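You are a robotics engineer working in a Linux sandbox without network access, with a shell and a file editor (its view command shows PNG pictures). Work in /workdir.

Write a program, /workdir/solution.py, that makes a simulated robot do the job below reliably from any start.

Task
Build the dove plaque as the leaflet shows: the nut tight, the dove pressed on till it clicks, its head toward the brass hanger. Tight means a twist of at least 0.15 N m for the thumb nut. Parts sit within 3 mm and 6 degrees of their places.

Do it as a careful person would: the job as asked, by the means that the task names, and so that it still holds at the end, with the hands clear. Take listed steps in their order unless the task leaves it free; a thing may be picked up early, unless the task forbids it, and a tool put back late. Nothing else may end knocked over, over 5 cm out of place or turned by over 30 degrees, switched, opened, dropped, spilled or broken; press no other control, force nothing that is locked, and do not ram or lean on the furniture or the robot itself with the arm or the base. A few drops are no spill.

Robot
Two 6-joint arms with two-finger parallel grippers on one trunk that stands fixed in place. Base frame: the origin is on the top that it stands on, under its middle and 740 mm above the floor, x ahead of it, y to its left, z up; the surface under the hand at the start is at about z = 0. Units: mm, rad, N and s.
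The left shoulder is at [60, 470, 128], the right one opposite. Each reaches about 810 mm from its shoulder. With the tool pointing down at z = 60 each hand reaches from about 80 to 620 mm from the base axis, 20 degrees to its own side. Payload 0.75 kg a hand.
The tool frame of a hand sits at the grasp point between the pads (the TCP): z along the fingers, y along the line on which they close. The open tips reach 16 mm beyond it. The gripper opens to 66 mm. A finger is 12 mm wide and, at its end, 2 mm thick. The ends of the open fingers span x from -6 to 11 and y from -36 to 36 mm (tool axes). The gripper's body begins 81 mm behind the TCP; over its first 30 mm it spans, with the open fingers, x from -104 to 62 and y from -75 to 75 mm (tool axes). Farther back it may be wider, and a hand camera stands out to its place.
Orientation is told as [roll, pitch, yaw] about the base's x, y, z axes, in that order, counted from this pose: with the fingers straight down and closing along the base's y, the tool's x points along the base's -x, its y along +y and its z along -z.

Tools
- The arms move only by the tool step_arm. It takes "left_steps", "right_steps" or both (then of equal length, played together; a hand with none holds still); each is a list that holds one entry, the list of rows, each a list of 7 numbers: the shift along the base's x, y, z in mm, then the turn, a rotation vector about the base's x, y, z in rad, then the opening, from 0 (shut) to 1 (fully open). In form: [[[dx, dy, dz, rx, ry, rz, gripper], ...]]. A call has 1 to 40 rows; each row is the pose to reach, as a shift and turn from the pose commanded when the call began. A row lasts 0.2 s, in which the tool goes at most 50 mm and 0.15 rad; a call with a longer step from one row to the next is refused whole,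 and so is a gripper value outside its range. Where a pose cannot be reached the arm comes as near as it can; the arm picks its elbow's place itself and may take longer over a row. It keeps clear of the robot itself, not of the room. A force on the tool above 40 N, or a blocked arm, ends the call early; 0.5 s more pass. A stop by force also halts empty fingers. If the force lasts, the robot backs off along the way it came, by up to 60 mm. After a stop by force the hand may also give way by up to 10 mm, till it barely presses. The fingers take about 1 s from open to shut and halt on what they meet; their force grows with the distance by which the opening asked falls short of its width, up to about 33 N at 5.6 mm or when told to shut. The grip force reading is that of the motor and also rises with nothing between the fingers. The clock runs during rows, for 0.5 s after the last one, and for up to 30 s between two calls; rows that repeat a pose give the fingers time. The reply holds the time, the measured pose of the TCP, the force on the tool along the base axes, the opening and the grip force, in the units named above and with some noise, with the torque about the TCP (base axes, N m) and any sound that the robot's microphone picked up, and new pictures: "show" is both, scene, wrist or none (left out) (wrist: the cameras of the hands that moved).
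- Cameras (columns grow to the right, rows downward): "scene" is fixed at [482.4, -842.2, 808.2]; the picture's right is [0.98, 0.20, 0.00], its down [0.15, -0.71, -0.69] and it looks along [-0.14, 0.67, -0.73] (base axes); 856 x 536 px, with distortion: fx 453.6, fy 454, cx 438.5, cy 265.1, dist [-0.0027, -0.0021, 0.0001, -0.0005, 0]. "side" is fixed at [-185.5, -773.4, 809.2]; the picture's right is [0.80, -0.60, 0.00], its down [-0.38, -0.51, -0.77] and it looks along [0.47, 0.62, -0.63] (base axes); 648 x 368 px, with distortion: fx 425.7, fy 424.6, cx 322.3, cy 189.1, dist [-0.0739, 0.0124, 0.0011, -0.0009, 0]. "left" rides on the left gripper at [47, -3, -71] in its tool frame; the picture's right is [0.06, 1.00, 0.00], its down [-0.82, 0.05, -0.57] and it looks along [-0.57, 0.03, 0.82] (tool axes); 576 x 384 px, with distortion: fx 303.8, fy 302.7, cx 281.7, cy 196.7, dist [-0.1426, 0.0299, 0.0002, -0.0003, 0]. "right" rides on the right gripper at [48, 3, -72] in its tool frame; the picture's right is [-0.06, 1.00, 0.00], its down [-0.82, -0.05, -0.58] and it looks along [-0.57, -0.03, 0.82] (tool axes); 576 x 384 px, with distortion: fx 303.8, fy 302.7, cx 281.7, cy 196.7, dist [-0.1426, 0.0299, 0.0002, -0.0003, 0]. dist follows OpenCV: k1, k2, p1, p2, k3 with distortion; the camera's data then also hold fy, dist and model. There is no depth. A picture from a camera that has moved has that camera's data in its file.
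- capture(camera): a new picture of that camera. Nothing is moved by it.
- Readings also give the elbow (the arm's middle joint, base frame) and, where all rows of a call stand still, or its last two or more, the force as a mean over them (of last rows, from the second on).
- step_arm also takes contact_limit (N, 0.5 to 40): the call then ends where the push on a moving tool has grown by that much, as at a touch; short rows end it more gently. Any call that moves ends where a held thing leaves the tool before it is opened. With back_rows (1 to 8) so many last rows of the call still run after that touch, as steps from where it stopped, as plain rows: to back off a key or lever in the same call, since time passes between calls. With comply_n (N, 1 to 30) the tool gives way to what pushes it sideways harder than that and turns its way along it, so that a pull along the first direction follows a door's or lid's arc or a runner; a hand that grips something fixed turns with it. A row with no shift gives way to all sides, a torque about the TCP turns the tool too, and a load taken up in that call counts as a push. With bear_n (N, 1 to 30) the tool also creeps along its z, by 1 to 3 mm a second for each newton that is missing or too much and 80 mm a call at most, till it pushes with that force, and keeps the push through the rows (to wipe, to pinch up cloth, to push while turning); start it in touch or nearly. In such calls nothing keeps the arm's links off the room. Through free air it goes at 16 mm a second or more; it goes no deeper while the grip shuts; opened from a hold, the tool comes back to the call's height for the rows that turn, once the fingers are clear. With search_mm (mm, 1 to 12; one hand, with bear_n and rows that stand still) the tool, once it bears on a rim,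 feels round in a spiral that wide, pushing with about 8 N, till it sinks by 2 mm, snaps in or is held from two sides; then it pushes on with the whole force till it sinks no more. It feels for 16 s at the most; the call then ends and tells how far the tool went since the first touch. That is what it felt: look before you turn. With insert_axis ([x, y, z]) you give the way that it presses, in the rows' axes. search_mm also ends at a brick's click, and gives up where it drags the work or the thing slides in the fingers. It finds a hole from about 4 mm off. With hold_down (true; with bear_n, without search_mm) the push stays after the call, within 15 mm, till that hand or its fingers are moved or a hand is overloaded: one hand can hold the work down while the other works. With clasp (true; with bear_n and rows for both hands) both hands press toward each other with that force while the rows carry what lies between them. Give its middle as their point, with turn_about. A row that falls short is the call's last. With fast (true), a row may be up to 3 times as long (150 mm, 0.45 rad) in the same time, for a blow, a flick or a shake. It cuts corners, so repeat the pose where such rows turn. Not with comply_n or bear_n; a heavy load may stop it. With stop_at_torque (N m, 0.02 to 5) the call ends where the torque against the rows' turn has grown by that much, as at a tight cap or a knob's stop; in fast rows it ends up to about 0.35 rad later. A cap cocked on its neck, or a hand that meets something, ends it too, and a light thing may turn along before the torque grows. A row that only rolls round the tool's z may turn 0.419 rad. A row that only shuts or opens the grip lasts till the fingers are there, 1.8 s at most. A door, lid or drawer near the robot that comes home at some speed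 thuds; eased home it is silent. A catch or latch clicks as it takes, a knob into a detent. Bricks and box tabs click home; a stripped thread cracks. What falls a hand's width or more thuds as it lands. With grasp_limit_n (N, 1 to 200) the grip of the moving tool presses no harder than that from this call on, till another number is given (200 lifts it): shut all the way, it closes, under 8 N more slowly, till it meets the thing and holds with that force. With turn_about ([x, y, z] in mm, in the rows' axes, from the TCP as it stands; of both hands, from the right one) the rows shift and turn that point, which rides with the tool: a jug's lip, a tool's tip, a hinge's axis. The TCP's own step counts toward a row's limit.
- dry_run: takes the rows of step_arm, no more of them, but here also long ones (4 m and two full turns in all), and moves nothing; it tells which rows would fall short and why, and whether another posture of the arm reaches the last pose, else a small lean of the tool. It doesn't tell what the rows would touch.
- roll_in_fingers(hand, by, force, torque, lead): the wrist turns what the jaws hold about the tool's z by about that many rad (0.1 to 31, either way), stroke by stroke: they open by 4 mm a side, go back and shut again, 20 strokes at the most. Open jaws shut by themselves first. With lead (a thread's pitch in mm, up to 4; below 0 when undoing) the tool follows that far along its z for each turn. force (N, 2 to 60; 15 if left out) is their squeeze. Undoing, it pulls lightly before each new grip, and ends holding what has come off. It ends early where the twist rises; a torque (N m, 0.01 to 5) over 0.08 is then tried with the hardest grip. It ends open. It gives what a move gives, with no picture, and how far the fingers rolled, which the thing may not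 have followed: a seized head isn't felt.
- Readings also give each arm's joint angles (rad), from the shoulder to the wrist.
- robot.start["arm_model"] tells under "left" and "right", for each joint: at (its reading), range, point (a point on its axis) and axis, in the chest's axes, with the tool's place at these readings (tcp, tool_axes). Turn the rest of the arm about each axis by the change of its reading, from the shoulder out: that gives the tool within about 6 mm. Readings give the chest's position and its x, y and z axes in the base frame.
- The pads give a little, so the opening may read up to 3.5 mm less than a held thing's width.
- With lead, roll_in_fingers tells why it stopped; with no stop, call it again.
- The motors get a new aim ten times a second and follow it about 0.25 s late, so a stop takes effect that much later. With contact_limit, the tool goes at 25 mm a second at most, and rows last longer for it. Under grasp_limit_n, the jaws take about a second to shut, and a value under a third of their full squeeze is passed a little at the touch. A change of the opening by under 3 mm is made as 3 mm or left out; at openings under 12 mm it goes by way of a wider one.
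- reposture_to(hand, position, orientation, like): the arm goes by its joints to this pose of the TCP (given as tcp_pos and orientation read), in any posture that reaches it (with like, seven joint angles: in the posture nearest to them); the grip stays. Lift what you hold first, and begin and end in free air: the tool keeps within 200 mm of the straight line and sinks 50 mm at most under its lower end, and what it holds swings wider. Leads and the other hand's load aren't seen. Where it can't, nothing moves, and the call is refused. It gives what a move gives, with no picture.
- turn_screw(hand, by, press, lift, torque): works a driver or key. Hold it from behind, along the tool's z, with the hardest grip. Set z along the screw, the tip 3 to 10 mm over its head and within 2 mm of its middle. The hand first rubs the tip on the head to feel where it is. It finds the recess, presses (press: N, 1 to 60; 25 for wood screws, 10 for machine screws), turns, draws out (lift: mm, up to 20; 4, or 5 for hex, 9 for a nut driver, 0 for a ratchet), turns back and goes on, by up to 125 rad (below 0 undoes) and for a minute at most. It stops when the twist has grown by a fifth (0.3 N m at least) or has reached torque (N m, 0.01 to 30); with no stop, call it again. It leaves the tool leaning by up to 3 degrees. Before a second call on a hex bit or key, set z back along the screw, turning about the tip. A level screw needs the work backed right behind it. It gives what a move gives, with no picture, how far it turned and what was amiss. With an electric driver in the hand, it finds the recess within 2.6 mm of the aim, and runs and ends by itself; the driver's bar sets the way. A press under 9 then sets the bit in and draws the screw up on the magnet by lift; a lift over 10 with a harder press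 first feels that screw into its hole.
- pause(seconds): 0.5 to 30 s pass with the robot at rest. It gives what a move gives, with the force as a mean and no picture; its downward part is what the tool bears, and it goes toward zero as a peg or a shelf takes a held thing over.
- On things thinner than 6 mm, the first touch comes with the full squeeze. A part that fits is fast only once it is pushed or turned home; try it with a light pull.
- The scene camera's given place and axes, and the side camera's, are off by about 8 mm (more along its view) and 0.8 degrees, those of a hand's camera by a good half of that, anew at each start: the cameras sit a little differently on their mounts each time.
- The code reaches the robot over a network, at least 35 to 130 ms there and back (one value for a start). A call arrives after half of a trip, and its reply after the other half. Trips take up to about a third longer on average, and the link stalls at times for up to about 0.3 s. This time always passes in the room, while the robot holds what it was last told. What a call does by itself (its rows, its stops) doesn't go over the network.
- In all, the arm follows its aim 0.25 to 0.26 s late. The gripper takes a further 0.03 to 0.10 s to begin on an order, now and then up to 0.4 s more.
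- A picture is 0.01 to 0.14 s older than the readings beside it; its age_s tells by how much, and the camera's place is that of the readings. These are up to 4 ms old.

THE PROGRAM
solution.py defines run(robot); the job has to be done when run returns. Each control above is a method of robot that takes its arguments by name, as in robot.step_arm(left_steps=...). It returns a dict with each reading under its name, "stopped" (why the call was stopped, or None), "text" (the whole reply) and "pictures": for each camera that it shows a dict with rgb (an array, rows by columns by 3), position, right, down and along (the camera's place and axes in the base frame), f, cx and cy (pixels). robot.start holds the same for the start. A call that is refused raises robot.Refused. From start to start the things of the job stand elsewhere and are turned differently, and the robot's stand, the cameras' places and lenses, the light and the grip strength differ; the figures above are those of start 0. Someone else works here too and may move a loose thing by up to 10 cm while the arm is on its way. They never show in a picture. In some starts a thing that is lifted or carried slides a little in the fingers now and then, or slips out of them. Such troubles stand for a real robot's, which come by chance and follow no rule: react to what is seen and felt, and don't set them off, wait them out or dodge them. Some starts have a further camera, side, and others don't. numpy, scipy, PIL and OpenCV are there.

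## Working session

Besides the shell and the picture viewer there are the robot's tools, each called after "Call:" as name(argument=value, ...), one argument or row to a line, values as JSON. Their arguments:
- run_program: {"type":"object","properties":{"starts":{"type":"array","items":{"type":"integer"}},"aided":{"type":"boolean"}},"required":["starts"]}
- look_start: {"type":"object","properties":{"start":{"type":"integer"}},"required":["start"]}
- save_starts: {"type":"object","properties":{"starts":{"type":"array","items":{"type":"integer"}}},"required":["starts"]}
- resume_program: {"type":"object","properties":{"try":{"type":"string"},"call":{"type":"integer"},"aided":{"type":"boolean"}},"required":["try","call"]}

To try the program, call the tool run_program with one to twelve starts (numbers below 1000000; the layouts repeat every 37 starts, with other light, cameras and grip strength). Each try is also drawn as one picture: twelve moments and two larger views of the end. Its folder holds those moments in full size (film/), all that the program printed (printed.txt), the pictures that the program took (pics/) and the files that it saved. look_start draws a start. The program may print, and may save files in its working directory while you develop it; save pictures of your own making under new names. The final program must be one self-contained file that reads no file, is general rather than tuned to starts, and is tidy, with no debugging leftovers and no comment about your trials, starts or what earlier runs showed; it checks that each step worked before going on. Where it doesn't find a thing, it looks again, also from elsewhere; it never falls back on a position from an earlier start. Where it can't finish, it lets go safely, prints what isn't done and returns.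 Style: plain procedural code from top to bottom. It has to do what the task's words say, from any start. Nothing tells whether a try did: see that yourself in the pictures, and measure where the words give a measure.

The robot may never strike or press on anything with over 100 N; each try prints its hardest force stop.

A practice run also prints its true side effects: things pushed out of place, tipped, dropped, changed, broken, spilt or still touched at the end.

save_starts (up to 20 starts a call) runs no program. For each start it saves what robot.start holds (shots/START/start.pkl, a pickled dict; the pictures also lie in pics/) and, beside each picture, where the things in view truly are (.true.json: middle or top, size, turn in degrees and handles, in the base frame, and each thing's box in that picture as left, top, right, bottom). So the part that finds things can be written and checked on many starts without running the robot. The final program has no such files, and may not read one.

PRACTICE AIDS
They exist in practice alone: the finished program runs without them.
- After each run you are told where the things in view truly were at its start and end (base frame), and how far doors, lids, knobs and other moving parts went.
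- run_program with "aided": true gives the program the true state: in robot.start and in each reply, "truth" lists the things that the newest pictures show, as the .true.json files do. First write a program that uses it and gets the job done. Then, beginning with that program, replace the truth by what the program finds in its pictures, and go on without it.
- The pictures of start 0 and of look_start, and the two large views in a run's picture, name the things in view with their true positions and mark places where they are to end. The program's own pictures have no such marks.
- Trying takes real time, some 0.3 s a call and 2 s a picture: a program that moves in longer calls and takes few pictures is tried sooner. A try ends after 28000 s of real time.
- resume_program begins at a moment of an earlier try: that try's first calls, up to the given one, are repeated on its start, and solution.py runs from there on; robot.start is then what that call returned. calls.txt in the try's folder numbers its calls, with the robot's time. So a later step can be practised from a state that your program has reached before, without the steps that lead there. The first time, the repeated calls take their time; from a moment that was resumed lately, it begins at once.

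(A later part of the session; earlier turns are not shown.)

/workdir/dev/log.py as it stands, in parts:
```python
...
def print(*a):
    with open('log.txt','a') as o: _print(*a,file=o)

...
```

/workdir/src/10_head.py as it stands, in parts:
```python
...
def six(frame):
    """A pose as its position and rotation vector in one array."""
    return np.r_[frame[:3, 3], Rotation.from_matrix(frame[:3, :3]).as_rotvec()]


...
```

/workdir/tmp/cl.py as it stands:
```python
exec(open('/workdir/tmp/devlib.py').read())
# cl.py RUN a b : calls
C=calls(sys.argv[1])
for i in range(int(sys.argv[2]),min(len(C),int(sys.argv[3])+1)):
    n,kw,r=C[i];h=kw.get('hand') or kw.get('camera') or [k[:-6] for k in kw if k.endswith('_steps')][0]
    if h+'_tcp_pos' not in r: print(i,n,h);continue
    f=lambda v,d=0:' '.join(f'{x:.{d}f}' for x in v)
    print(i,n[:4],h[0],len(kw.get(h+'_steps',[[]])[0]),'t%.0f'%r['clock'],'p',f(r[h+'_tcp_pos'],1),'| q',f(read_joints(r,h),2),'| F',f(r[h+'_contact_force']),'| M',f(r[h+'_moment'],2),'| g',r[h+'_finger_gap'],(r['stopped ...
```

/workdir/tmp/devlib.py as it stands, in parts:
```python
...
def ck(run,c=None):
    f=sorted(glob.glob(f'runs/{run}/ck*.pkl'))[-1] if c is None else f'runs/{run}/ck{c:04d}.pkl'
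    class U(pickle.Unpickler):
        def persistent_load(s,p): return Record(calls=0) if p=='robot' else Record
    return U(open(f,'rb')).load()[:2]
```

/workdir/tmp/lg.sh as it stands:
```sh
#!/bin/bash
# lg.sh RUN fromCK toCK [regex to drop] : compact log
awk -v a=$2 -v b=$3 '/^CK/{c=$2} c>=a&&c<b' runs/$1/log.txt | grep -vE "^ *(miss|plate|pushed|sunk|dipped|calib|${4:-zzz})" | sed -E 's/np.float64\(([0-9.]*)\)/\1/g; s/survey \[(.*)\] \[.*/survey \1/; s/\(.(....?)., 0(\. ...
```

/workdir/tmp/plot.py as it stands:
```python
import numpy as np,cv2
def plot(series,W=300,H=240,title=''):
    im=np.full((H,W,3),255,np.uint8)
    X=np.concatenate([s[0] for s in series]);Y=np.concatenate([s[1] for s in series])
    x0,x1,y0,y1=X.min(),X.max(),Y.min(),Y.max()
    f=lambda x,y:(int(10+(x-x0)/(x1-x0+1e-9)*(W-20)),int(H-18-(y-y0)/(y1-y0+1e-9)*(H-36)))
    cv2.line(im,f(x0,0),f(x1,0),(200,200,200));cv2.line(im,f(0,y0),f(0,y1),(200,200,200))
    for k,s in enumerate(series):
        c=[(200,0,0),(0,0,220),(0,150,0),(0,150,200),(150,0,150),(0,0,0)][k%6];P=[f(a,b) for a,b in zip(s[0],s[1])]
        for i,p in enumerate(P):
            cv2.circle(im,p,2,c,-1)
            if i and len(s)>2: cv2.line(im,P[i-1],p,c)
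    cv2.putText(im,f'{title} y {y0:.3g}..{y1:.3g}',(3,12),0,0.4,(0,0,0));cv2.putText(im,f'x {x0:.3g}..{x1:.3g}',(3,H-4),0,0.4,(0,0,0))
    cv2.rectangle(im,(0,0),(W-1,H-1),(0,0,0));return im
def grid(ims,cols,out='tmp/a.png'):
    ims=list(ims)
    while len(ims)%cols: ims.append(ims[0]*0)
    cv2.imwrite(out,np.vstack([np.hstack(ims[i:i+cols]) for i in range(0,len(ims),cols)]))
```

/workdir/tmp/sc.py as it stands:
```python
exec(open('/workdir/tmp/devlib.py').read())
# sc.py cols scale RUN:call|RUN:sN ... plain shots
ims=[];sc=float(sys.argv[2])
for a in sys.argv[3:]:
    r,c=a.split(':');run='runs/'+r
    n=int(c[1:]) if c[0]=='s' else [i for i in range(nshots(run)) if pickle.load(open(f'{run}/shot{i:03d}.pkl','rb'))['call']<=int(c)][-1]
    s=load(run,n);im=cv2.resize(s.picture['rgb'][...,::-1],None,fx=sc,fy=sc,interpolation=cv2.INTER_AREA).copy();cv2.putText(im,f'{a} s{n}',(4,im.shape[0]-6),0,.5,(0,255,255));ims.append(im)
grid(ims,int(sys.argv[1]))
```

```bash
cd /workdir && python3 tmp/cl.py runs/038_start13 893 899 | cut -c1-100;  tmp/lg.sh 038_start15 60 690 'fingers|CK|down|held|seen|home|SLOT' | grep -v '^CK' | cut -c1-135
```

```text
893 step l 2 t1632 p 419.5 296.7 16.9 | q -0.45 0.33 1.87 0.00 0.93 2.36 | F -5 2 2 | M -0.14 -0.28 
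894 step l 1 t1634 p 418.9 297.0 16.5 | q -0.45 0.33 1.87 0.00 0.93 2.36 | F -5 3 2 | M -0.15 -0.31 
895 step l 15 t1637 p 427.1 277.0 36.8 | q -0.67 0.73 1.28 0.40 1.75 2.16 | F -4 5 2 | M -0.09 -0.16
896 step l 3 t1638 p 428.1 280.6 23.8 | q -0.67 0.75 1.29 0.41 1.73 2.15 | F 2 -3 5 | M 0.13 0.29 0.
897 step l 2 t1640 p 427.3 281.8 19.5 | q -0.67 0.76 1.30 0.41 1.72 2.14 | F 2 -3 4 | M 0.18 0.27 0.
898 step l 1 t1642 p 426.9 282.1 19.3 | q -0.67 0.76 1.30 0.41 1.72 2.14 | F -4 3 -0 | M -0.31 -0.21
899 step l 5 t1643 p 426.4 282.9 41.5 | q -0.66 0.72 1.28 0.41 1.77 2.17 | F -1 1 -7 | M -0.31 -0.15
take short right [172 -145 0.3 0. -0. -0.22] [0. 0. 0. 0. 0. 0.] call 60
 see short 30 0.98 n 98 [-0.6 0.13 0.71 -0.06 -0.88 4.29]
 gap 15 [0.2 0.68 -0.95]
 aside short [149 -180 0. 0. 0. -0.44]
DROP [182 -267 -0.05]
MISHAP test drop call 69
survey long.96 long.95 long.94 long.93 long.92 disc.98 long.88 shor.94 shor.92 shor.89 shor.88 shor.86 dove.83 shor.8
 askew nut 45 0.54 n 110 tilt 0.02 [182 -269 6.26] TRUE thumb z 6.0 tilt 0 r 300
 askew nut 45 0.34 n 70 tilt 0.01 [166 -243 9.29] TRUE thumb z 6.0 tilt 0 r 300
 askew nut 45 0.28 n 48 tilt 0.25 [30 -117 5.46] TRUE short z 6.0 tilt 0 r 339
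 askew nut 45 0.54 n 110 tilt 0.02 [182 -269 6.26] TRUE thumb z 6.0 tilt 0 r 300
 askew nut 45 0.34 n 70 tilt 0.01 [166 -243 9.29] TRUE thumb z 6.0 tilt 0 r 300
 askew nut 45 0.17 n 14 tilt 0.00 [140 -406 26] TRUE short z 6.0 tilt 0 r 341
 askew nut 45 0.31 n 43 tilt 0.00 [98 -381 5.93] TRUE thumb z 6.0 tilt 0 r 300
 askew nut 46 0.54 n 93 tilt 0.33 [304 -335 8.86] TRUE short z 6.0 tilt 0 r 307
 askew nut 46 0.43 n 65 tilt 0.09 [253 -363 7.57] TRUE short z 6.0 tilt 0 r 341
 askew nut 46 0.36 n 75 tilt 0.04 [169 -244 16] TRUE thumb z 6.0 tilt 0 r 300
 askew nut 46 0.51 n 106 tilt 0.05 [182 -269 7.05] TRUE thumb z 6.0 tilt 0 r 300
 askew nut 46 0.54 n 93 tilt 0.33 [304 -335 8.86] TRUE short z 6.0 tilt 0 r 307
 askew nut 46 0.43 n 65 tilt 0.09 [253 -363 7.57] TRUE short z 6.0 tilt 0 r 341
 askew nut 46 0.36 n 75 tilt 0.04 [169 -244 16] TRUE thumb z 6.0 tilt 0 r 300
 askew nut 46 0.55 n 116 tilt 0.02 [182 -269 6.18] TRUE thumb z 6.0 tilt 0 r 300
 askew nut 47 0.53 n 91 tilt 0.32 [303 -335 9.65] TRUE short z 6.0 tilt 0 r 307
 askew nut 47 0.39 n 61 tilt 0.02 [253 -363 6.57] TRUE short z 6.0 tilt 0 r 341
 askew nut 47 0.31 n 66 tilt 0.01 [169 -245 17] TRUE thumb z 6.0 tilt 0 r 300
 askew nut 47 0.52 n 104 tilt 0.02 [182 -268 6.91] TRUE thumb z 6.0 tilt 0 r 300
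 askew nut 47 0.53 n 91 tilt 0.32 [303 -335 9.65] TRUE short z 6.0 tilt 0 r 307
 askew nut 47 0.39 n 61 tilt 0.02 [253 -363 6.57] TRUE short z 6.0 tilt 0 r 341
 askew nut 47 0.56 n 111 tilt 0.03 [182 -269 6.35] TRUE thumb z 6.0 tilt 0 r 300
 askew nut 47 0.31 n 66 tilt 0.01 [169 -245 17] TRUE thumb z 6.0 tilt 0 r 300
 askew nut 48 0.26 n 47 tilt 0.00 [304 -82 4.44] TRUE back z 31 tilt 0 r 22
 askew nut 48 0.29 n 68 tilt 0.02 [400 29 5.99] TRUE back z 31 tilt 0 r 22
 askew nut 48 0.31 n 71 tilt 0.02 [334 74 4.5] TRUE back z 31 tilt 0 r 22
 askew nut 48 0.23 n 45 tilt 0.02 [282 44 19] TRUE back z 31 tilt 0 r 22
 askew nut 48 0.33 n 67 tilt 0.07 [288 51 12] TRUE back z 31 tilt 0 r 22
 askew nut 48 0.26 n 51 tilt 0.04 [257 32 3.74] TRUE back z 31 tilt 0 r 22
 askew nut 48 0.29 n 62 tilt 0.00 [388 34 10] TRUE back z 31 tilt 0 r 22
 askew nut 48 0.30 n 70 tilt 0.06 [372 59 10] TRUE back z 31 tilt 0 r 22
 askew nut 49 0.38 n 55 tilt 0.01 [435 -28 11] TRUE back z 31 tilt 0 r 22
 askew nut 49 0.26 n 52 tilt 0.03 [320 12 12] TRUE back z 31 tilt 0 r 22
 askew nut 49 0.25 n 48 tilt 0.03 [257 -41 9.88] TRUE back z 31 tilt 0 r 22
 askew nut 49 0.26 n 47 tilt 0.00 [304 -82 4.47] TRUE back z 31 tilt 0 r 22
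 askew nut 49 0.38 n 55 tilt 0.01 [435 -28 11] TRUE back z 31 tilt 0 r 22
 askew nut 49 0.31 n 71 tilt 0.01 [374 60 5.31] TRUE back z 31 tilt 0 r 22
 askew nut 49 0.29 n 54 tilt 0.01 [395 -50 6.] TRUE back z 31 tilt 0 r 22
 askew nut 49 0.27 n 51 tilt 0.03 [264 37 8.81] TRUE back z 31 tilt 0 r 22
 askew nut 50 0.35 n 52 tilt 0.02 [443 -26 1.27] TRUE back z 31 tilt 0 r 22
 askew nut 50 0.31 n 64 tilt 0.02 [321 13 10] TRUE back z 31 tilt 0 r 22
 askew nut 50 0.19 n 38 tilt 0.00 [330 -26 12] TRUE back z 31 tilt 0 r 22
 askew nut 50 0.26 n 53 tilt 0.02 [249 -24 3.6] TRUE back z 31 tilt 0 r 22
 askew nut 50 0.36 n 53 tilt 0.07 [437 -25 10] TRUE back z 31 tilt 0 r 22
 askew nut 50 0.29 n 66 tilt 0.01 [388 49 3.92] TRUE back z 31 tilt 0 r 22
 askew nut 50 0.22 n 38 tilt 0.02 [269 -60 5.07] TRUE back z 31 tilt 0 r 22
 askew nut 50 0.30 n 56 tilt 0.01 [395 -50 5.59] TRUE back z 31 tilt 0 r 22
survey long.96 long.96 long.95 long.93 long.93 disc.98 long.88 shor.93 shor.9 shor.9 shor.89 shor.88 dove.88 shor.76
 askew nut 65 0.57 n 111 tilt 0.01 [469 270 5.81] TRUE long z 6.0 tilt 0 r 389
 askew nut 65 0.22 n 44 tilt 0.02 [361 174 1.4] TRUE long z 6.0 tilt 0 r 200
 askew nut 65 0.34 n 17 tilt 0.00 [296 284 14] TRUE long z 6.0 tilt 0 r 303
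 askew nut 65 0.29 n 27 tilt 0.01 [388 377 20] TRUE long z 6.0 tilt 0 r 407
 askew nut 65 0.57 n 111 tilt 0.01 [469 270 5.81] TRUE long z 6.0 tilt 0 r 389
 askew nut 65 0.22 n 44 tilt 0.02 [361 174 1.4] TRUE long z 6.0 tilt 0 r 200
 askew nut 65 0.34 n 17 tilt 0.00 [296 284 14] TRUE long z 6.0 tilt 0 r 303
 askew nut 65 0.29 n 27 tilt 0.01 [388 377 20] TRUE long z 6.0 tilt 0 r 407
 askew nut 66 0.54 n 92 tilt 0.07 [347 157 5.03] TRUE long z 6.0 tilt 0 r 200
 askew nut 66 0.57 n 110 tilt 0.01 [470 270 5.78] TRUE long z 6.0 tilt 0 r 389
 askew nut 66 0.23 n 46 tilt 0.01 [424 286 -1.73] TRUE long z 6.0 tilt 0 r 306
 askew nut 66 0.23 n 46 tilt 0.03 [391 223 17] TRUE long z 6.0 tilt 0 r 306
 askew nut 66 0.54 n 92 tilt 0.07 [347 157 5.03] TRUE long z 6.0 tilt 0 r 200
 askew nut 66 0.57 n 110 tilt 0.01 [470 270 5.78] TRUE long z 6.0 tilt 0 r 389
 askew nut 66 0.24 n 49 tilt 0.03 [380 200 9.92] TRUE long z 6.0 tilt 0 r 200
 askew nut 66 0.22 n 44 tilt 0.01 [420 286 1.13] TRUE long z 6.0 tilt 0 r 306
 askew nut 67 0.42 n 17 tilt 0.00 [277 331 9.67] TRUE long z 6.0 tilt 0 r 303
 askew nut 67 0.55 n 93 tilt 0.08 [347 157 5.06] TRUE long z 6.0 tilt 0 r 200
 askew nut 67 0.29 n 38 tilt 0.01 [296 255 13] TRUE long z 6.0 tilt 0 r 303
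 askew nut 67 0.57 n 110 tilt 0.01 [469 270 5.83] TRUE long z 6.0 tilt 0 r 389
 askew nut 67 0.61 n 23 tilt 0.01 [289 328 29] TRUE long z 6.0 tilt 0 r 303
 askew nut 67 0.55 n 93 tilt 0.08 [347 157 5.06] TRUE long z 6.0 tilt 0 r 200
 askew nut 67 0.33 n 42 tilt 0.01 [296 254 13] TRUE long z 6.0 tilt 0 r 303
 askew nut 67 0.34 n 47 tilt 0.07 [375 361 16] TRUE long z 6.0 tilt 0 r 407
 askew nut 68 0.57 n 124 tilt 0.02 [348 158 7.13] TRUE long z 6.0 tilt 0 r 200
 askew nut 68 0.54 n 101 tilt 0.03 [281 333 5.25] TRUE long z 6.0 tilt 0 r 303
 askew nut 68 0.18 n 46 tilt 0.21 [373 195 7.49] TRUE long z 6.0 tilt 0 r 200
 askew nut 68 0.23 n 22 tilt 0.01 [446 280 7.24] TRUE long z 6.0 tilt 0 r 306
 askew nut 68 0.58 n 125 tilt 0.02 [348 158 7.06] TRUE long z 6.0 tilt 0 r 200
 askew nut 68 0.54 n 101 tilt 0.03 [281 333 5.25] TRUE long z 6.0 tilt 0 r 303
 askew nut 68 0.18 n 46 tilt 0.21 [373 195 7.49] TRUE long z 6.0 tilt 0 r 200
 askew nut 68 0.31 n 39 tilt 0.02 [394 295 6.46] TRUE long z 6.0 tilt 0 r 306
 askew nut 69 0.64 n 100 tilt 0.02 [231 172 5.8] TRUE long z 6.0 tilt 0 r 234
 askew nut 69 0.57 n 124 tilt 0.01 [349 158 6.06] TRUE long z 6.0 tilt 0 r 200
 askew nut 69 0.52 n 97 tilt 0.01 [281 333 5.56] TRUE long z 6.0 tilt 0 r 303
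 askew nut 69 0.35 n 42 tilt 0.02 [392 301 18] TRUE long z 6.0 tilt 0 r 306
move plate right [328 -5.71 0. 0. 0. -0.19] [220 0. 0. 0. 0. -0.19] tilt 0.00 call 154
 gap 4.8 [0.66 -0.49 -0.98]
take long left [403 232 -0.13 0. -0. -2.2] [0. 0. 0. 0. 0. 0.] call 171
 see long 73 1.00 n 116 [-0.43 -0.68 0.03 -0.05 -0.03 4.24]
 gap 18 [0.75 -0.55 -1.07]
 slot 3 reach 424
take long left [297 241 0.2 0. -0. 1.74] [0. 0. 0. 0. 0. 0.] call 201
 see long 79 1.00 n 118 [0.49 0.01 -0.51 0.02 0.98 -1.24]
 gap 18 [0.62 -0.69 -0.42]
 slot 5 reach 427
take long left [144 204 0.15 0. -0. -0.35] [0. 0. 0. 0. 0. 0.] call 228
 see long 85 1.00 n 118 [-0.08 -0.67 0.19 0.07 -0.24 2.61]
 gap 18 [-1.07 -0.34 -1.55]
 slot 1 reach 505
take long left [380 296 0.21 -0. -0. -0.28] [0. 0. 0. 0. 0. 0.] call 259
 see long 91 1.00 n 120 [-0.43 -0.49 0.49 -0.01 -0.88 0.42]
MISHAP the fingers did not get down round the thing call 264
survey long.97 long.93 disc.99 long.87 shor.94 shor.94 shor.93 shor.92 dove.89 shor.84 shor.76
 askew nut 106 0.56 n 118 tilt 0.04 [422 307 7.36] TRUE long z 6.0 tilt 0 r 357
 askew nut 106 0.63 n 97 tilt 0.05 [422 426 5.5] TRUE long z 6.0 tilt 0 r 434
 askew nut 106 0.29 n 64 tilt 0.01 [346 323 13] TRUE long z 6.0 tilt 0 r 357
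take long left [332 328 -0.22 -0. 0. -0.25] [0. 0. 0. 0. 0. 0.] call 298
 see long 109 1.00 n 116 [-0.32 0.64 0.69 0.03 -1.26 -2.43]
 gap 18 [0.99 -1.07 -0.34]
 slot 7 reach 505
take long left [366 351 -0.07 -0. 0. 0.93] [0. 0. 0. 0. 0. 0.] call 327
 see long 115 1.00 n 120 [-0.18 -0.03 0.01 0.01 0.1 -0.71]
 gap 18 [0.12 0.22 -0.53]
 slot 9 reach 572
DROP [422 427 -0.49]
MISHAP test drop call 337
survey long.93 long.93 disc.98 shor.94 dove.9 shor.9 shor.89 shor.88 shor.85 shor.8
 askew nut 130 0.56 n 116 tilt 0.01 [461 432 5.5] TRUE woode z 9.0 tilt 0 r 558
 askew nut 130 0.58 n 150 tilt 0.18 [572 391 4.23] TRUE woode z 9.0 tilt 0 r 558
 askew nut 130 0.42 n 99 tilt 0.01 [552 441 3.65] TRUE woode z 9.0 tilt 0 r 558
 askew nut 130 0.30 n 60 tilt 0.07 [384 436 11] TRUE long z 6.0 tilt 0 r 481
 askew nut 130 0.58 n 121 tilt 0.01 [461 432 5.57] TRUE woode z 9.0 tilt 0 r 558
 askew nut 130 0.59 n 153 tilt 0.18 [572 391 4.1] TRUE woode z 9.0 tilt 0 r 558
 askew nut 130 0.42 n 99 tilt 0.01 [552 441 3.65] TRUE woode z 9.0 tilt 0 r 558
 askew nut 130 0.26 n 51 tilt 0.01 [409 437 -0.22] TRUE long z 6.0 tilt 0 r 481
 askew nut 131 0.56 n 116 tilt 0.01 [461 432 5.44] TRUE woode z 9.0 tilt 0 r 558
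 askew nut 131 0.58 n 150 tilt 0.21 [570 392 7.54] TRUE woode z 9.0 tilt 0 r 558
 askew nut 131 0.40 n 34 tilt 0.25 [563 339 9.97] TRUE long z 6.0 tilt 0 r 459
 askew nut 131 0.30 n 66 tilt 0.03 [543 451 4.68] TRUE woode z 9.0 tilt 0 r 558
 askew nut 131 0.58 n 122 tilt 0.02 [461 432 5.51] TRUE woode z 9.0 tilt 0 r 558
 askew nut 131 0.60 n 156 tilt 0.17 [572 391 4.15] TRUE woode z 9.0 tilt 0 r 558
 askew nut 131 0.39 n 33 tilt 0.30 [553 342 21] TRUE long z 6.0 tilt 0 r 459
 askew nut 131 0.32 n 61 tilt 0.01 [540 453 7.6] TRUE woode z 9.0 tilt 0 r 558
take long left [368 439 0.05 -0. -0. -0.08] [0. 0. 0. 0. 0. 0.] call 374
 see long 133 1.00 n 118 [0.39 0.18 0.39 -0.03 -0.68 2.84]
 gap 18 [0.39 1.7 -1.69]
 slot 9 reach 572
DROP [571 383 -1.96]
MISHAP test drop call 383
survey disc.99 long.88 shor.96 shor.93 shor.91 shor.9 shor.88 dove.88 shor.78
 askew long 148 0.97 n 170 tilt 1.55 [565 369 8.54] TRUE long z 11 tilt 90 r 508
 askew long 148 0.54 n 72 tilt 1.55 [571 420 10] TRUE woode z 9.0 tilt 0 r 558
 askew long 148 0.32 n 102 tilt 1.45 [557 330 4.39] TRUE long z 11 tilt 90 r 508
 askew long 148 0.58 n 142 tilt 1.54 [571 369 10] TRUE long z 11 tilt 90 r 508
 askew nut 148 0.44 n 94 tilt 0.06 [560 340 12] TRUE long z 11 tilt 90 r 508
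 askew nut 148 0.32 n 70 tilt 0.02 [549 439 13] TRUE woode z 9.0 tilt 0 r 558
 askew nut 148 0.39 n 84 tilt 0.03 [607 432 7.63] TRUE woode z 9.0 tilt 0 r 558
 askew nut 148 0.18 n 40 tilt 0.01 [561 318 9.85] TRUE long z 6.0 tilt 0 r 458
 askew nut 148 0.46 n 98 tilt 0.07 [560 340 11] TRUE long z 11 tilt 90 r 508
 askew nut 148 0.33 n 71 tilt 0.04 [540 454 3.59] TRUE woode z 9.0 tilt 0 r 558
 askew nut 148 0.39 n 84 tilt 0.03 [607 432 7.63] TRUE woode z 9.0 tilt 0 r 558
 askew nut 148 0.18 n 40 tilt 0.01 [561 318 9.85] TRUE long z 6.0 tilt 0 r 458
 askew nut 149 0.46 n 95 tilt 0.09 [560 340 12] TRUE long z 11 tilt 90 r 508
 askew nut 149 0.27 n 58 tilt 0.04 [542 452 2.45] TRUE woode z 9.0 tilt 0 r 558
 askew nut 149 0.36 n 78 tilt 0.02 [606 432 9.38] TRUE woode z 9.0 tilt 0 r 558
 askew nut 149 0.49 n 97 tilt 0.01 [572 392 6.12] TRUE woode z 9.0 tilt 0 r 558
 askew nut 149 0.33 n 73 tilt 0.00 [539 454 4.56] TRUE woode z 9.0 tilt 0 r 558
 askew nut 149 0.46 n 95 tilt 0.09 [560 340 12] TRUE long z 11 tilt 90 r 508
 askew nut 149 0.36 n 78 tilt 0.02 [606 432 9.38] TRUE woode z 9.0 tilt 0 r 558
 askew nut 149 0.25 n 26 tilt 0.03 [575 265 13] TRUE long z 6.0 tilt 0 r 458
 askew nut 150 0.42 n 92 tilt 0.03 [607 433 7.02] TRUE woode z 9.0 tilt 0 r 558
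 askew nut 150 0.42 n 92 tilt 0.04 [552 440 2.58] TRUE woode z 9.0 tilt 0 r 558
 askew nut 150 0.23 n 48 tilt 0.00 [610 361 1.02] TRUE long z 11 tilt 90 r 508
 askew nut 150 0.47 n 99 tilt 0.04 [560 340 11] TRUE long z 11 tilt 90 r 508
 askew nut 150 0.41 n 85 tilt 0.01 [607 432 6.77] TRUE woode z 9.0 tilt 0 r 558
 askew nut 150 0.42 n 92 tilt 0.04 [552 440 2.58] TRUE woode z 9.0 tilt 0 r 558
 askew nut 150 0.23 n 48 tilt 0.00 [610 361 1.02] TRUE long z 11 tilt 90 r 508
 askew nut 150 0.47 n 97 tilt 0.02 [572 392 5.6] TRUE woode z 9.0 tilt 0 r 558
 askew nut 151 0.61 n 94 tilt 0.01 [125 83 15] TRUE long z 15 tilt 0 r 87
 askew nut 151 0.61 n 91 tilt 0.03 [339 40 15] TRUE long z 15 tilt 0 r 87
 askew nut 151 0.55 n 85 tilt 0.03 [244 124 14] TRUE long z 15 tilt 0 r 87
 askew nut 151 0.36 n 56 tilt 0.02 [331 -25 2.13] TRUE long z 15 tilt 0 r 87
take nut left [340 40 9.72 0.02 -0.02 0.] [1.85 -2.77 0. 0. 0. 1.18] call 428
 see nut 154 0.34 n 24 [-0.08 0.79 -0. 0.05 0.01 3.96]
 askew nut 154 0.41 n 54 tilt 0.02 [340 40 12] TRUE long z 15 tilt 0 r 87
 askew nut 154 0.46 n 55 tilt 0.01 [340 40 13] TRUE long z 15 tilt 0 r 87
 askew nut 154 0.60 n 92 tilt 0.06 [342 -24 0.6] TRUE long z 15 tilt 0 r 87
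 askew nut 154 0.32 n 23 tilt 0.02 [262 7.99 5.46] TRUE long z 15 tilt 0 r 87
 askew nut 154 0.37 n 15 tilt 0.00 [212 12 26] TRUE back z 31 tilt 0 r 22
 askew nut 154 0.46 n 55 tilt 0.01 [340 40 13] TRUE long z 15 tilt 0 r 87
 askew nut 154 0.58 n 93 tilt 0.06 [342 -24 0.21] TRUE long z 15 tilt 0 r 87
 askew nut 154 0.52 n 13 tilt 0.10 [296 -17 24] TRUE long z 15 tilt 0 r 87
 askew nut 154 0.24 n 12 tilt 0.01 [306 -15 5.73] TRUE long z 15 tilt 0 r 87
MISHAP the nut is not where it was call 432
survey disc.99 long.87 shor.94 shor.94 shor.92 shor.92 dove.91 shor.88 shor.79
 askew long 170 0.48 n 71 tilt 0.11 [240 119 17] TRUE long z 15 tilt 0 r 87
 askew long 170 0.42 n 81 tilt 1.54 [243 101 21] TRUE long z 15 tilt 0 r 87
 askew long 170 0.63 n 79 tilt 1.56 [327 43 10] TRUE long z 15 tilt 0 r 87
 askew long 170 0.17 n 25 tilt 1.57 [262 147 11] TRUE long z 15 tilt 0 r 87
 askew nut 170 0.53 n 103 tilt 0.02 [339 40 13] TRUE long z 15 tilt 0 r 87
 askew nut 170 0.56 n 42 tilt 0.05 [242 128 5.55] TRUE long z 15 tilt 0 r 87
 askew nut 170 0.28 n 49 tilt 0.02 [227 41 3.41] TRUE long z 15 tilt 0 r 87
 askew nut 170 0.37 n 75 tilt 0.06 [266 12 16] TRUE long z 15 tilt 0 r 87
 askew nut 170 0.51 n 98 tilt 0.02 [339 40 13] TRUE long z 15 tilt 0 r 87
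 askew nut 170 0.62 n 142 tilt 0.13 [342 -24 1.71] TRUE long z 15 tilt 0 r 87
 askew nut 170 0.56 n 42 tilt 0.05 [242 128 5.55] TRUE long z 15 tilt 0 r 87
 askew nut 170 0.32 n 50 tilt 0.02 [200 78 2.44] TRUE long z 15 tilt 0 r 87
take long left [372 63 0. -0. -0. -2.72] [0. 0. 0. 0. 0. 0.] call 467
 see long 173 0.17 n 20 [0.6 5.27 0.03 0.01 -0.05 -36]
 askew long 173 0.72 n 39 tilt 1.56 [330 44 9.91] TRUE long z 15 tilt 0 r 87
 gap 25 [1. -0.01 -2.18]
 aside long [392 82 0. 0. 0. 1.6]
take nut right [341 -24 -4.24 0.01 0.12 0.01] [0.88 2.12 0. 0. 0. -0.79] call 484
 see nut 175 0.55 n 42 [-0.69 4.6 0.07 0. -0.04 -4.08]
 askew nut 175 0.54 n 76 tilt 0.13 [340 -20 5.63] TRUE back z 31 tilt 0 r 22
 askew nut 175 0.57 n 48 tilt 0.01 [392 124 6.78] TRUE long z 6.0 tilt 0 r 237
 askew nut 175 0.49 n 67 tilt 0.03 [340 -19 5.14] TRUE back z 31 tilt 0 r 22
 askew nut 175 0.39 n 66 tilt 0.21 [236 67 20] TRUE long z 15 tilt 0 r 86
 askew nut 175 0.58 n 96 tilt 0.07 [238 127 15] TRUE long z 15 tilt 0 r 86
 askew nut 175 0.57 n 48 tilt 0.01 [392 124 6.78] TRUE long z 6.0 tilt 0 r 237
 askew nut 175 0.49 n 67 tilt 0.03 [340 -19 5.14] TRUE back z 31 tilt 0 r 22
 askew nut 175 0.52 n 89 tilt 0.06 [237 128 14] TRUE long z 15 tilt 0 r 86
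 askew nut 175 0.28 n 34 tilt 0.03 [293 -31 16] TRUE back z 31 tilt 0 r 22
MISHAP the nut is not where it was call 490
survey long.91 disc.99 long.87 shor.92 dove.92 shor.9 shor.88 shor.88 shor.86 shor.78
 askew nut 191 0.54 n 117 tilt 0.10 [391 122 19] TRUE long z 6.0 tilt 0 r 237
 askew nut 191 0.69 n 141 tilt 0.15 [341 -19 2.52] TRUE back z 31 tilt 0 r 22
 askew nut 191 0.28 n 47 tilt 0.01 [224 82 5.31] TRUE long z 15 tilt 0 r 86
 askew nut 191 0.46 n 54 tilt 0.02 [234 131 8.98] TRUE long z 15 tilt 0 r 86
take nut right [340 -19 -3.42 -0.01 0.15 0.] [0.88 2.12 0. 0. 0. -0.79] call 526
 see nut 194 0.65 n 49 [-0.34 -0.01 -0.04 0.04 0.04 -16]
 askew nut 194 0.67 n 99 tilt 0.31 [341 -18 1.5] TRUE back z 31 tilt 0 r 22
 askew nut 194 0.56 n 49 tilt 0.00 [392 124 6.47] TRUE long z 6.0 tilt 0 r 237
 askew nut 194 0.47 n 78 tilt 0.40 [235 122 18] TRUE long z 15 tilt 0 r 86
 askew nut 194 0.56 n 77 tilt 0.03 [340 -19 4.32] TRUE back z 31 tilt 0 r 22
 askew nut 194 0.36 n 60 tilt 0.32 [231 69 17] TRUE long z 15 tilt 0 r 86
 askew nut 194 0.51 n 44 tilt 0.01 [391 123 7.65] TRUE long z 6.0 tilt 0 r 237
 askew nut 194 0.56 n 78 tilt 0.03 [340 -19 4.28] TRUE back z 31 tilt 0 r 22
 askew nut 194 0.47 n 78 tilt 0.40 [235 122 18] TRUE long z 15 tilt 0 r 86
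 askew nut 194 0.42 n 70 tilt 0.04 [198 79 4.32] TRUE long z 15 tilt 0 r 86
 gap 28 [-0.95 -0.18 -1.57]
 aside nut [415 -104 0. 0. 0. -0.]
 [call 538 step_arm STOPPED: stopped in row 8 (right hand): the held thing left the tool; the commanded pose is now the measured one]
MISHAP the right arm was stopped: stopped in row 8 (right hand): the held thing left the tool; the commanded pose is now the measured o
survey long.93 disc.99 shor.94 long.82 shor.92 shor.91 shor.9 dove.89 shor.86 shor.77
 askew nut 210 0.57 n 121 tilt 0.08 [391 123 17] TRUE long z 6.0 tilt 0 r 227
 askew nut 210 0.61 n 128 tilt 0.16 [346 -33 2.7] TRUE back z 31 tilt 0 r 22
 askew nut 210 0.22 n 26 tilt 0.01 [242 131 9.65] TRUE long z 6.0 tilt 0 r 116
 askew nut 210 0.29 n 46 tilt 0.02 [210 -5.4 13] TRUE back z 31 tilt 0 r 22
take nut right [345 -33 -3.22 -0.01 0.16 -0.] [0.88 2.12 0. 0. 0. -0.79] call 577
 see nut 213 0.62 n 48 [-0.05 -0.47 0.09 0.06 0.07 14]
 askew nut 213 0.64 n 99 tilt 0.37 [346 -34 4.29] TRUE back z 31 tilt 0 r 22
 askew nut 213 0.46 n 39 tilt 0.01 [392 122 8.42] TRUE long z 6.0 tilt 0 r 227
 askew nut 213 0.57 n 81 tilt 0.03 [345 -34 5.65] TRUE back z 31 tilt 0 r 22
 askew nut 213 0.27 n 46 tilt 0.08 [243 117 8.91] TRUE long z 6.0 tilt 0 r 116
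 askew nut 213 0.26 n 38 tilt 0.03 [221 106 17] TRUE long z 6.0 tilt 0 r 116
 askew nut 213 0.46 n 39 tilt 0.01 [392 122 8.42] TRUE long z 6.0 tilt 0 r 227
 askew nut 213 0.57 n 81 tilt 0.03 [345 -34 5.65] TRUE back z 31 tilt 0 r 22
 askew nut 213 0.26 n 32 tilt 0.04 [297 -39 20] TRUE back z 31 tilt 0 r 22
 askew nut 213 0.27 n 41 tilt 0.01 [307 9.35 9.47] TRUE back z 31 tilt 0 r 22
 gap 0.0 [-1.3 1.46 1.27]
MISHAP the fingers did not shut on the nut call 590
survey long.91 disc.99 long.87 shor.94 shor.91 shor.9 dove.9 shor.87 shor.79 shor.72
 askew nut 229 0.61 n 132 tilt 0.18 [346 -33 1.8] TRUE back z 31 tilt 0 r 22
 askew nut 229 0.42 n 50 tilt 0.01 [370 -183 4.49] TRUE short z 6.0 tilt 0 r 229
 askew nut 229 0.40 n 80 tilt 0.16 [391 127 12] TRUE long z 6.0 tilt 0 r 227
 askew nut 229 0.28 n 44 tilt 0.01 [225 116 6.29] TRUE long z 6.0 tilt 0 r 116
take nut right [345 -33 -4.1 -0.01 0.18 -0.] [0.88 2.12 0. 0. 0. -0.79] call 629
 see nut 232 0.67 n 50 [-0.54 -0.26 0.33 -0.06 0.09 53]
 askew nut 232 0.68 n 100 tilt 0.28 [346 -33 1.75] TRUE back z 31 tilt 0 r 22
 askew nut 232 0.57 n 49 tilt 0.07 [386 100 29] TRUE long z 6.0 tilt 0 r 227
 askew nut 232 0.53 n 76 tilt 0.04 [345 -34 4.5] TRUE back z 31 tilt 0 r 22
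 askew nut 232 0.32 n 55 tilt 0.04 [241 118 7.96] TRUE long z 6.0 tilt 0 r 116
 askew nut 232 0.21 n 31 tilt 0.06 [296 26 16] TRUE back z 31 tilt 0 r 22
 askew nut 232 0.57 n 49 tilt 0.07 [386 100 29] TRUE long z 6.0 tilt 0 r 227
 askew nut 232 0.53 n 76 tilt 0.04 [345 -34 4.5] TRUE back z 31 tilt 0 r 22
 askew nut 232 0.24 n 32 tilt 0.02 [300 -41 25] TRUE back z 31 tilt 0 r 22
 askew nut 232 0.25 n 38 tilt 0.01 [307 9.36 9.52] TRUE back z 31 tilt 0 r 22
 gap 0.0 [-2.55 2.52 1.34]
MISHAP the fingers did not shut on the nut call 642
survey long.9 disc.98 long.87 shor.95 shor.91 dove.88 shor.88 shor.88 shor.84 shor.76
 askew nut 248 0.58 n 119 tilt 0.09 [345 -32 2.59] TRUE back z 31 tilt 0 r 22
 askew nut 248 0.40 n 63 tilt 0.00 [225 24 14] TRUE back z 31 tilt 0 r 22
 askew nut 248 0.51 n 100 tilt 0.06 [391 122 19] TRUE long z 6.0 tilt 0 r 227
 askew nut 248 0.30 n 36 tilt 0.03 [367 -181 9.69] TRUE short z 6.0 tilt 0 r 230
 askew nut 248 0.58 n 119 tilt 0.09 [345 -32 2.59] TRUE back z 31 tilt 0 r 22
 askew nut 248 0.51 n 100 tilt 0.06 [391 122 19] TRUE long z 6.0 tilt 0 r 227
 askew nut 248 0.33 n 39 tilt 0.00 [369 -183 4.87] TRUE short z 6.0 tilt 0 r 230
 askew nut 248 0.26 n 40 tilt 0.01 [219 -12 16] TRUE back z 31 tilt 0 r 22
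 askew nut 249 0.58 n 126 tilt 0.14 [345 -32 1.05] TRUE back z 31 tilt 0 r 22
 askew nut 249 0.23 n 36 tilt 0.01 [225 116 6.04] TRUE long z 6.0 tilt 0 r 115
 askew nut 249 0.40 n 78 tilt 0.15 [391 127 11] TRUE long z 6.0 tilt 0 r 227
 askew nut 249 0.31 n 58 tilt 0.01 [300 22 32] TRUE back z 31 tilt 0 r 22
 askew nut 249 0.59 n 127 tilt 0.12 [345 -32 1.07] TRUE back z 31 tilt 0 r 22
 askew nut 249 0.40 n 78 tilt 0.15 [391 127 11] TRUE long z 6.0 tilt 0 r 227
 askew nut 249 0.38 n 54 tilt 0.03 [208 -30 21] TRUE back z 31 tilt 0 r 22
 askew nut 249 0.32 n 58 tilt 0.04 [302 31 13] TRUE back z 31 tilt 0 r 22
 askew nut 250 0.28 n 34 tilt 0.01 [366 -180 11] TRUE short z 6.0 tilt 0 r 230
 askew nut 250 0.60 n 121 tilt 0.05 [344 -32 3.11] TRUE back z 31 tilt 0 r 22
 askew nut 250 0.32 n 59 tilt 0.01 [299 23 31] TRUE back z 31 tilt 0 r 22
 askew nut 250 0.32 n 56 tilt 0.02 [237 -11 20] TRUE back z 31 tilt 0 r 22
take nut right [345 -32 -2.89 -0.02 -0.04 -0.] [1.85 2.77 0. 0. 0. -1.18] call 681
 see nut 251 0.67 n 49 [0.77 -0.36 0.17 -0.05 0. 11]
 askew nut 251 0.51 n 78 tilt 0.03 [344 -32 2.91] TRUE back z 31 tilt 0 r 22
 askew nut 251 0.57 n 86 tilt 0.02 [392 125 6.02] TRUE long z 6.0 tilt 0 r 227
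 askew nut 251 0.45 n 13 tilt 0.00 [267 -52 7.5] TRUE back z 31 tilt 0 r 22
 askew nut 251 0.47 n 72 tilt 0.01 [344 -32 2.65] TRUE back z 31 tilt 0 r 22
 askew nut 251 0.39 n 7 tilt 0.02 [297 20 30] TRUE back z 31 tilt 0 r 22
 askew nut 251 0.57 n 86 tilt 0.02 [392 125 6.02] TRUE long z 6.0 tilt 0 r 227
 askew nut 251 0.51 n 75 tilt 0.03 [345 -32 1.76] TRUE back z 31 tilt 0 r 22
 askew nut 251 0.35 n 14 tilt 0.01 [199 76 9.17] TRUE long z 6.0 tilt 0 r 115
 askew nut 251 0.31 n 30 tilt 0.01 [306 -4. 23] TRUE back z 31 tilt 0 r 22
MISHAP the nut is not where it was call 685
survey disc.99 long.85 shor.95 long.84 shor.92 shor.91 dove.88 shor.86 shor.86 shor.79
 askew nut 267 0.65 n 135 tilt 0.12 [346 -31 0.51] TRUE back z 31 tilt 0 r 22
 askew nut 267 0.23 n 35 tilt 0.00 [222 -14 24] TRUE back z 31 tilt 0 r 22
 askew nut 267 0.50 n 100 tilt 0.08 [391 124 16] TRUE long z 6.0 tilt 0 r 227
 askew nut 267 0.31 n 49 tilt 0.00 [226 24 15] TRUE back z 31 tilt 0 r 22
 askew nut 267 0.65 n 135 tilt 0.12 [346 -31 0.51] TRUE back z 31 tilt 0 r 22
 askew nut 267 0.50 n 100 tilt 0.08 [391 124 16] TRUE long z 6.0 tilt 0 r 227
 askew nut 267 0.34 n 42 tilt 0.02 [370 -183 17] TRUE short z 6.0 tilt 0 r 230
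 askew nut 267 0.23 n 35 tilt 0.00 [222 -14 24] TRUE back z 31 tilt 0 r 22
 askew nut 268 0.64 n 136 tilt 0.11 [345 -31 1.42] TRUE back z 31 tilt 0 r 22
 askew nut 268 0.24 n 40 tilt 0.03 [223 115 6.35] TRUE long z 6.0 tilt 0 r 115
 askew nut 268 0.43 n 89 tilt 0.14 [391 123 17] TRUE long z 6.0 tilt 0 r 227
 askew nut 268 0.31 n 58 tilt 0.02 [300 21 33] TRUE back z 31 tilt 0 r 22
```

```bash
cd /workdir && sed -i 's/(miss|plate|pushed/(askew.*share 0.[0-5]|miss|plate|pushed/' tmp/lg.sh; tmp/lg.sh 038_start16 190 805 'fingers|down|held|seen|home|gap|slot' | grep -v '^CK' | cut -c1-135 | uniq | head -70
```

```text
take long left [270 207 0.18 0. -0. 1.58] [0. 0. 0. 0. 0. 0.] call 191
 see long 58 1.00 n 123 [0.58 0.05 -0.17 0.02 0.3 -0.45]
DROP [173 273 0.04]
MISHAP test drop call 203
survey long.92 long.91 disc.95 nut.93 shor.91 dove.9 shor.9 long.8 shor.89 shor.89 shor.87 shor.84
 askew long 73 0.84 n 345 tilt 0.02 [175 274 17] TRUE long z 6.0 tilt 0 r 282
 askew long 73 0.60 n 242 tilt 0.03 [182 275 5.29] TRUE long z 6.0 tilt 0 r 282
 askew long 74 0.60 n 241 tilt 0.03 [182 275 5.31] TRUE long z 6.0 tilt 0 r 282
take long left [145 313 10 0.01 -0.02 -0.91] [0. 0. 0. 0. 0. 0.] call 240
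 see long 76 0.97 n 114 [-0.13 0.48 -0.35 -0.26 0.57 2.48]
 askew long 76 0.91 n 234 tilt 0.01 [176 274 17] TRUE long z 6.0 tilt 0 r 282
 aside long [126 281 0. -0. -0. -2.2]
take long left [99 114 0.11 0. -0. 0.63] [0. 0. 0. 0. 0. 0.] call 255
 see long 78 0.98 n 119 [0.15 1.06 -1. 0. 2.22 -2.91]
 SLOT 3 82 2 0.91 n 211 [-0.26 -0.22 -0.03 0.41 4.82 -2.01] TRUE long z 15 tilt 0 r 87
take long left [482 99 -0.11 -0. 0. 2.9] [0. 0. 0. 0. 0. 0.] call 284
 see long 84 0.95 n 119 [3.32 -0.82 -0.12 0.04 -0.16 3.06]
 SLOT 5 88 2 0.78 n 185 [0.25 0.1 -0.03 0.19 76 9.33] TRUE long z 15 tilt 0 r 87
take long left [415 386 0.11 -0. -0. -1.6] [0. 0. 0. 0. 0. 0.] call 316
 see long 90 1.00 n 122 [-1.5 -0.06 0.59 -0.02 -1.25 3.38]
DROP [250 447 0.35]
MISHAP test drop call 328
survey long.93 long.91 long.91 disc.96 nut.93 shor.93 shor.92 dove.91 shor.9 shor.89 shor.88 shor.84
take long left [297 360 0.31 0. -0. 1.] [0. 0. 0. 0. 0. 0.] call 359
 see long 105 1.00 n 120 [0.2 0.46 0.79 0.02 -1.62 -1.25]
DROP [253 448 0.32]
MISHAP test drop call 368
survey long.91 nut.96 disc.95 long.84 shor.94 long.83 shor.93 shor.92 shor.91 shor.9 shor.85
 askew dove 120 0.81 n 485 tilt 0.01 [253 448 7.25] TRUE woode z 9.0 tilt 0 r 448
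take long left [185 226 0.06 -0. -0. 1.66] [0. 0. 0. 0. 0. 0.] call 405
 see long 123 1.00 n 123 [0.65 -0.55 -0.68 0.04 1.44 0.33]
DROP [100 238 -0.24]
MISHAP test drop call 414
survey disc.95 long.84 nut.94 shor.92 shor.91 shor.91 shor.89 shor.87 shor.85 long.74
 askew long 138 0.79 n 295 tilt 0.05 [97 242 4.82] TRUE long z 6.0 tilt 0 r 275
survey disc.95 nut.94 shor.94 shor.93 long.82 shor.92 shor.89 long.78 shor.85 shor.81
 askew long 161 0.63 n 148 tilt 0.01 [233 -260 7.2] TRUE short z 6.0 tilt 0 r 245
 askew long 161 0.70 n 210 tilt 0.02 [345 -403 6.79] TRUE short z 6.0 tilt 0 r 409
 askew dove 167 0.68 n 373 tilt 0.02 [253 448 7.72] TRUE woode z 9.0 tilt 0 r 448
take long right [373 -363 0.92 0.01 -0.02 -2.17] [0. 0. 0. 0. 0. 0.] call 515
 see long 170 0.49 n 54 [2.25 -0.19 -0.06 -0.1 -0.16 -7.56]
MISHAP the long is not where it was call 519
survey nut.96 disc.96 shor.94 long.83 shor.92 shor.92 shor.89 shor.89 shor.85 long.71
 askew long 190 0.93 n 316 tilt 0.18 [219 -89 16] TRUE long z 16 tilt 11 r 90
survey disc.95 long.84 shor.93 nut.93 shor.93 shor.91 long.79 shor.87 shor.86 shor.82
 askew dove 209 0.66 n 357 tilt 0.01 [253 448 7.23] TRUE woode z 9.0 tilt 0 r 448
 askew long 214 0.63 n 204 tilt 0.02 [429 -213 6.37] TRUE short z 6.0 tilt 0 r 301
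 askew long 214 1.00 n 71 tilt 1.56 [647 -216 10] TRUE short z 6.0 tilt 0 r 384
 askew long 214 0.86 n 65 tilt 1.57 [611 -218 11] TRUE short z 6.0 tilt 0 r 384
MISHAP the long cannot be reached call 608
survey disc.95 nut.94 long.83 shor.92 shor.91 shor.89 shor.89 shor.88 long.75 shor.85
 askew long 233 0.94 n 327 tilt 0.18 [219 -90 15] TRUE long z 16 tilt 11 r 90
survey disc.96 nut.95 shor.95 shor.93 shor.92 long.82 long.8 shor.9 shor.85 shor.83
 askew long 252 0.64 n 95 tilt 1.51 [136 -138 17] TRUE short z 6.0 tilt 0 r 163
 askew dove 258 0.69 n 369 tilt 0.02 [253 447 7.23] TRUE woode z 9.0 tilt 0 r 448
take long right [99 -111 0. 0. 0. -0.62] [0.03 -0.42 0. 0. 0. 0.14] call 706
 see long 261 0.37 n 39 [5.97 -0.85 -0. -0.07 -0.03 -30]
MISHAP the long is not where it was call 710
survey disc.95 nut.94 long.83 shor.92 shor.91 shor.9 shor.89 shor.89 long.77 shor.83
 askew long 281 0.90 n 307 tilt 0.18 [219 -89 15] TRUE long z 16 tilt 11 r 90
survey disc.95 shor.93 long.82 nut.92 shor.92 shor.9 long.8 shor.88 shor.87 shor.8
 askew long 302 0.63 n 202 tilt 0.05 [429 -213 6.16] TRUE short z 6.0 tilt 0 r 301
 askew long 302 0.95 n 82 tilt 1.57 [646 -216 10] TRUE short z 6.0 tilt 0 r 384
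 askew dove 303 0.66 n 357 tilt 0.01 [253 448 7.46] TRUE woode z 9.0 tilt 0 r 448
MISHAP the long cannot be reached call 802
survey nut.95 disc.95 shor.95 long.84 shor.93 shor.92 shor.9 shor.9 shor.87 long.73
 askew long 321 0.61 n 19 tilt 0.04 [15 48 16] TRUE long z 15 tilt 0 r 87
 askew long 324 0.93 n 317 tilt 0.18 [219 -89 14] TRUE long z 16 tilt 11 r 90
survey nut.95 disc.95 shor.94 shor.94 long.83 shor.93 shor.89 shor.89 long.77 shor.85
 askew long 340 0.71 n 210 tilt 0.01 [345 -403 6.19] TRUE short z 6.0 tilt 0 r 409
```

```bash
cd /workdir && python3 tmp/sc.py 3 0.65 038_start16:s120 038_start16:s167 038_start16:s168 038_start16:s169 038_start16:s139 038_start16:s191
```

```text
(no output)
```

View /workdir/tmp/a.png

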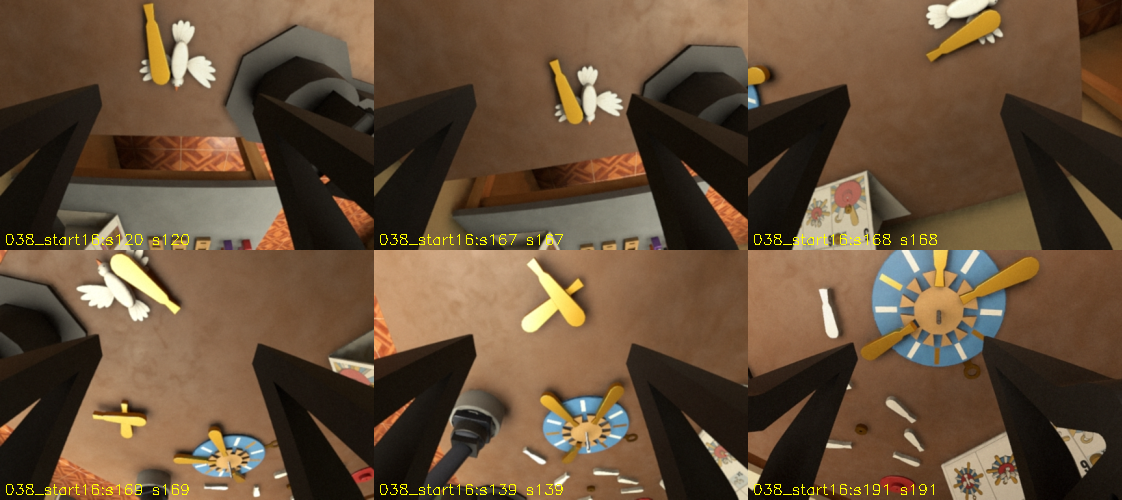

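```bash
cd /workdir && python3 -c "
exec(open('tmp/devlib.py').read())
for c in (191,414,515):
  a,t=ck('038_start16',c);print([(x.slot,six(t.plate@x.seat)[[0,1,5]]) for x in t.fitted],[(six(x.frame)[[0,1,2,5]]) for x in t.loose if x.kind=='long ray'])
"; tmp/lg.sh 038_start16 60 190 'fingers|down|held|seen|home|gap|slot' | grep -v '^CK' | cut -c1-135 | uniq | head -20
```

```text
[(9, array([220.97, -34.1 ,  -1.68]))] [array([270.58, 207.21,   0.18,   1.58]), array([482.67, 101.82,  -0.18,   2.91]), array([ 98.73, 114.63,  -0.15,   0.63]), array([183.25, 224.97,   0.04,   1.65]), array([419.58, 386.76,   0.03,  -1.64])]
[(9, array([223.48, -38.72,  -1.68])), (3, array([231.81,  29.79,   1.45])), (5, array([200.  ,  17.01,   2.51]))] [array([100.56, 238.95,   0.  ,  -2.78]), array([126.15, 281.01,  -0.23,  -2.21]), array([305.29, 381.27,   0.16,   1.89])]
[(9, array([224.62, -37.49,  -1.68])), (3, array([232.98,  31.01,   1.45])), (5, array([201.16,  18.25,   2.51]))] [array([305.58, 380.92,   0.15,   1.88]), array([ 58.53, 292.31,   0.15,  -0.65]), array([ 373.16, -363.44,    0.92,   -2.17])]
take long left [261 59 -0.33 0. -0. -2.98] [0. 0. 0. 0. 0. 0.] call 61
 see long 30 0.97 n 116 [0.48 -1.12 -0.97 0.05 1.68 3.53]
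 aside long [270 207 0. 0. 0. 1.6]
take long left [224 158 -0.17 -0. 0. -0.03] [0. 0. 0. 0. 0. 0.] call 76
 see long 31 0.98 n 119 [-0.84 0.34 -0.07 0.01 0. 4.33]
 aside long [136 214 0. 0. 0. 2.48]
DROP [226 -71 0.]
MISHAP test drop call 86
survey long.98 long.94 long.93 long.92 long.91 disc.95 nut.95 shor.94 shor.93 shor.93 shor.92 shor.9 dove.9 long.78 shor.84
take long right [154 -54 -0.28 0. 0. -0.82] [0. 0. 0. 0. 0. 0.] call 117
 see long 46 0.94 n 95 [0.19 -1.76 0.08 0.09 -0.31 2.13]
 aside long [45 -134 0. 0. 0. -0.88]
move plate right [314 -55 0. 0. 0. 0.16] [230 0. 0. 0. 0. -0.11] tilt 0.00 call 130
take long right [44 -135 0. 0. 0. -0.87] [0. 0. 0. 0. 0. 0.] call 144
 see long 49 0.98 n 122 [0.11 1.51 -0.86 0.12 1.78 -20]
 SLOT 9 54 2 0.92 n 202 [0.18 0.29 -0.01 0.31 54 8.63] TRUE long z 15 tilt 0 r 87
move plate right [277 -17 0. 0. 0. -0.04] [230 0. 0. 0. 0. -0.12] tilt 0.00 call 178
```

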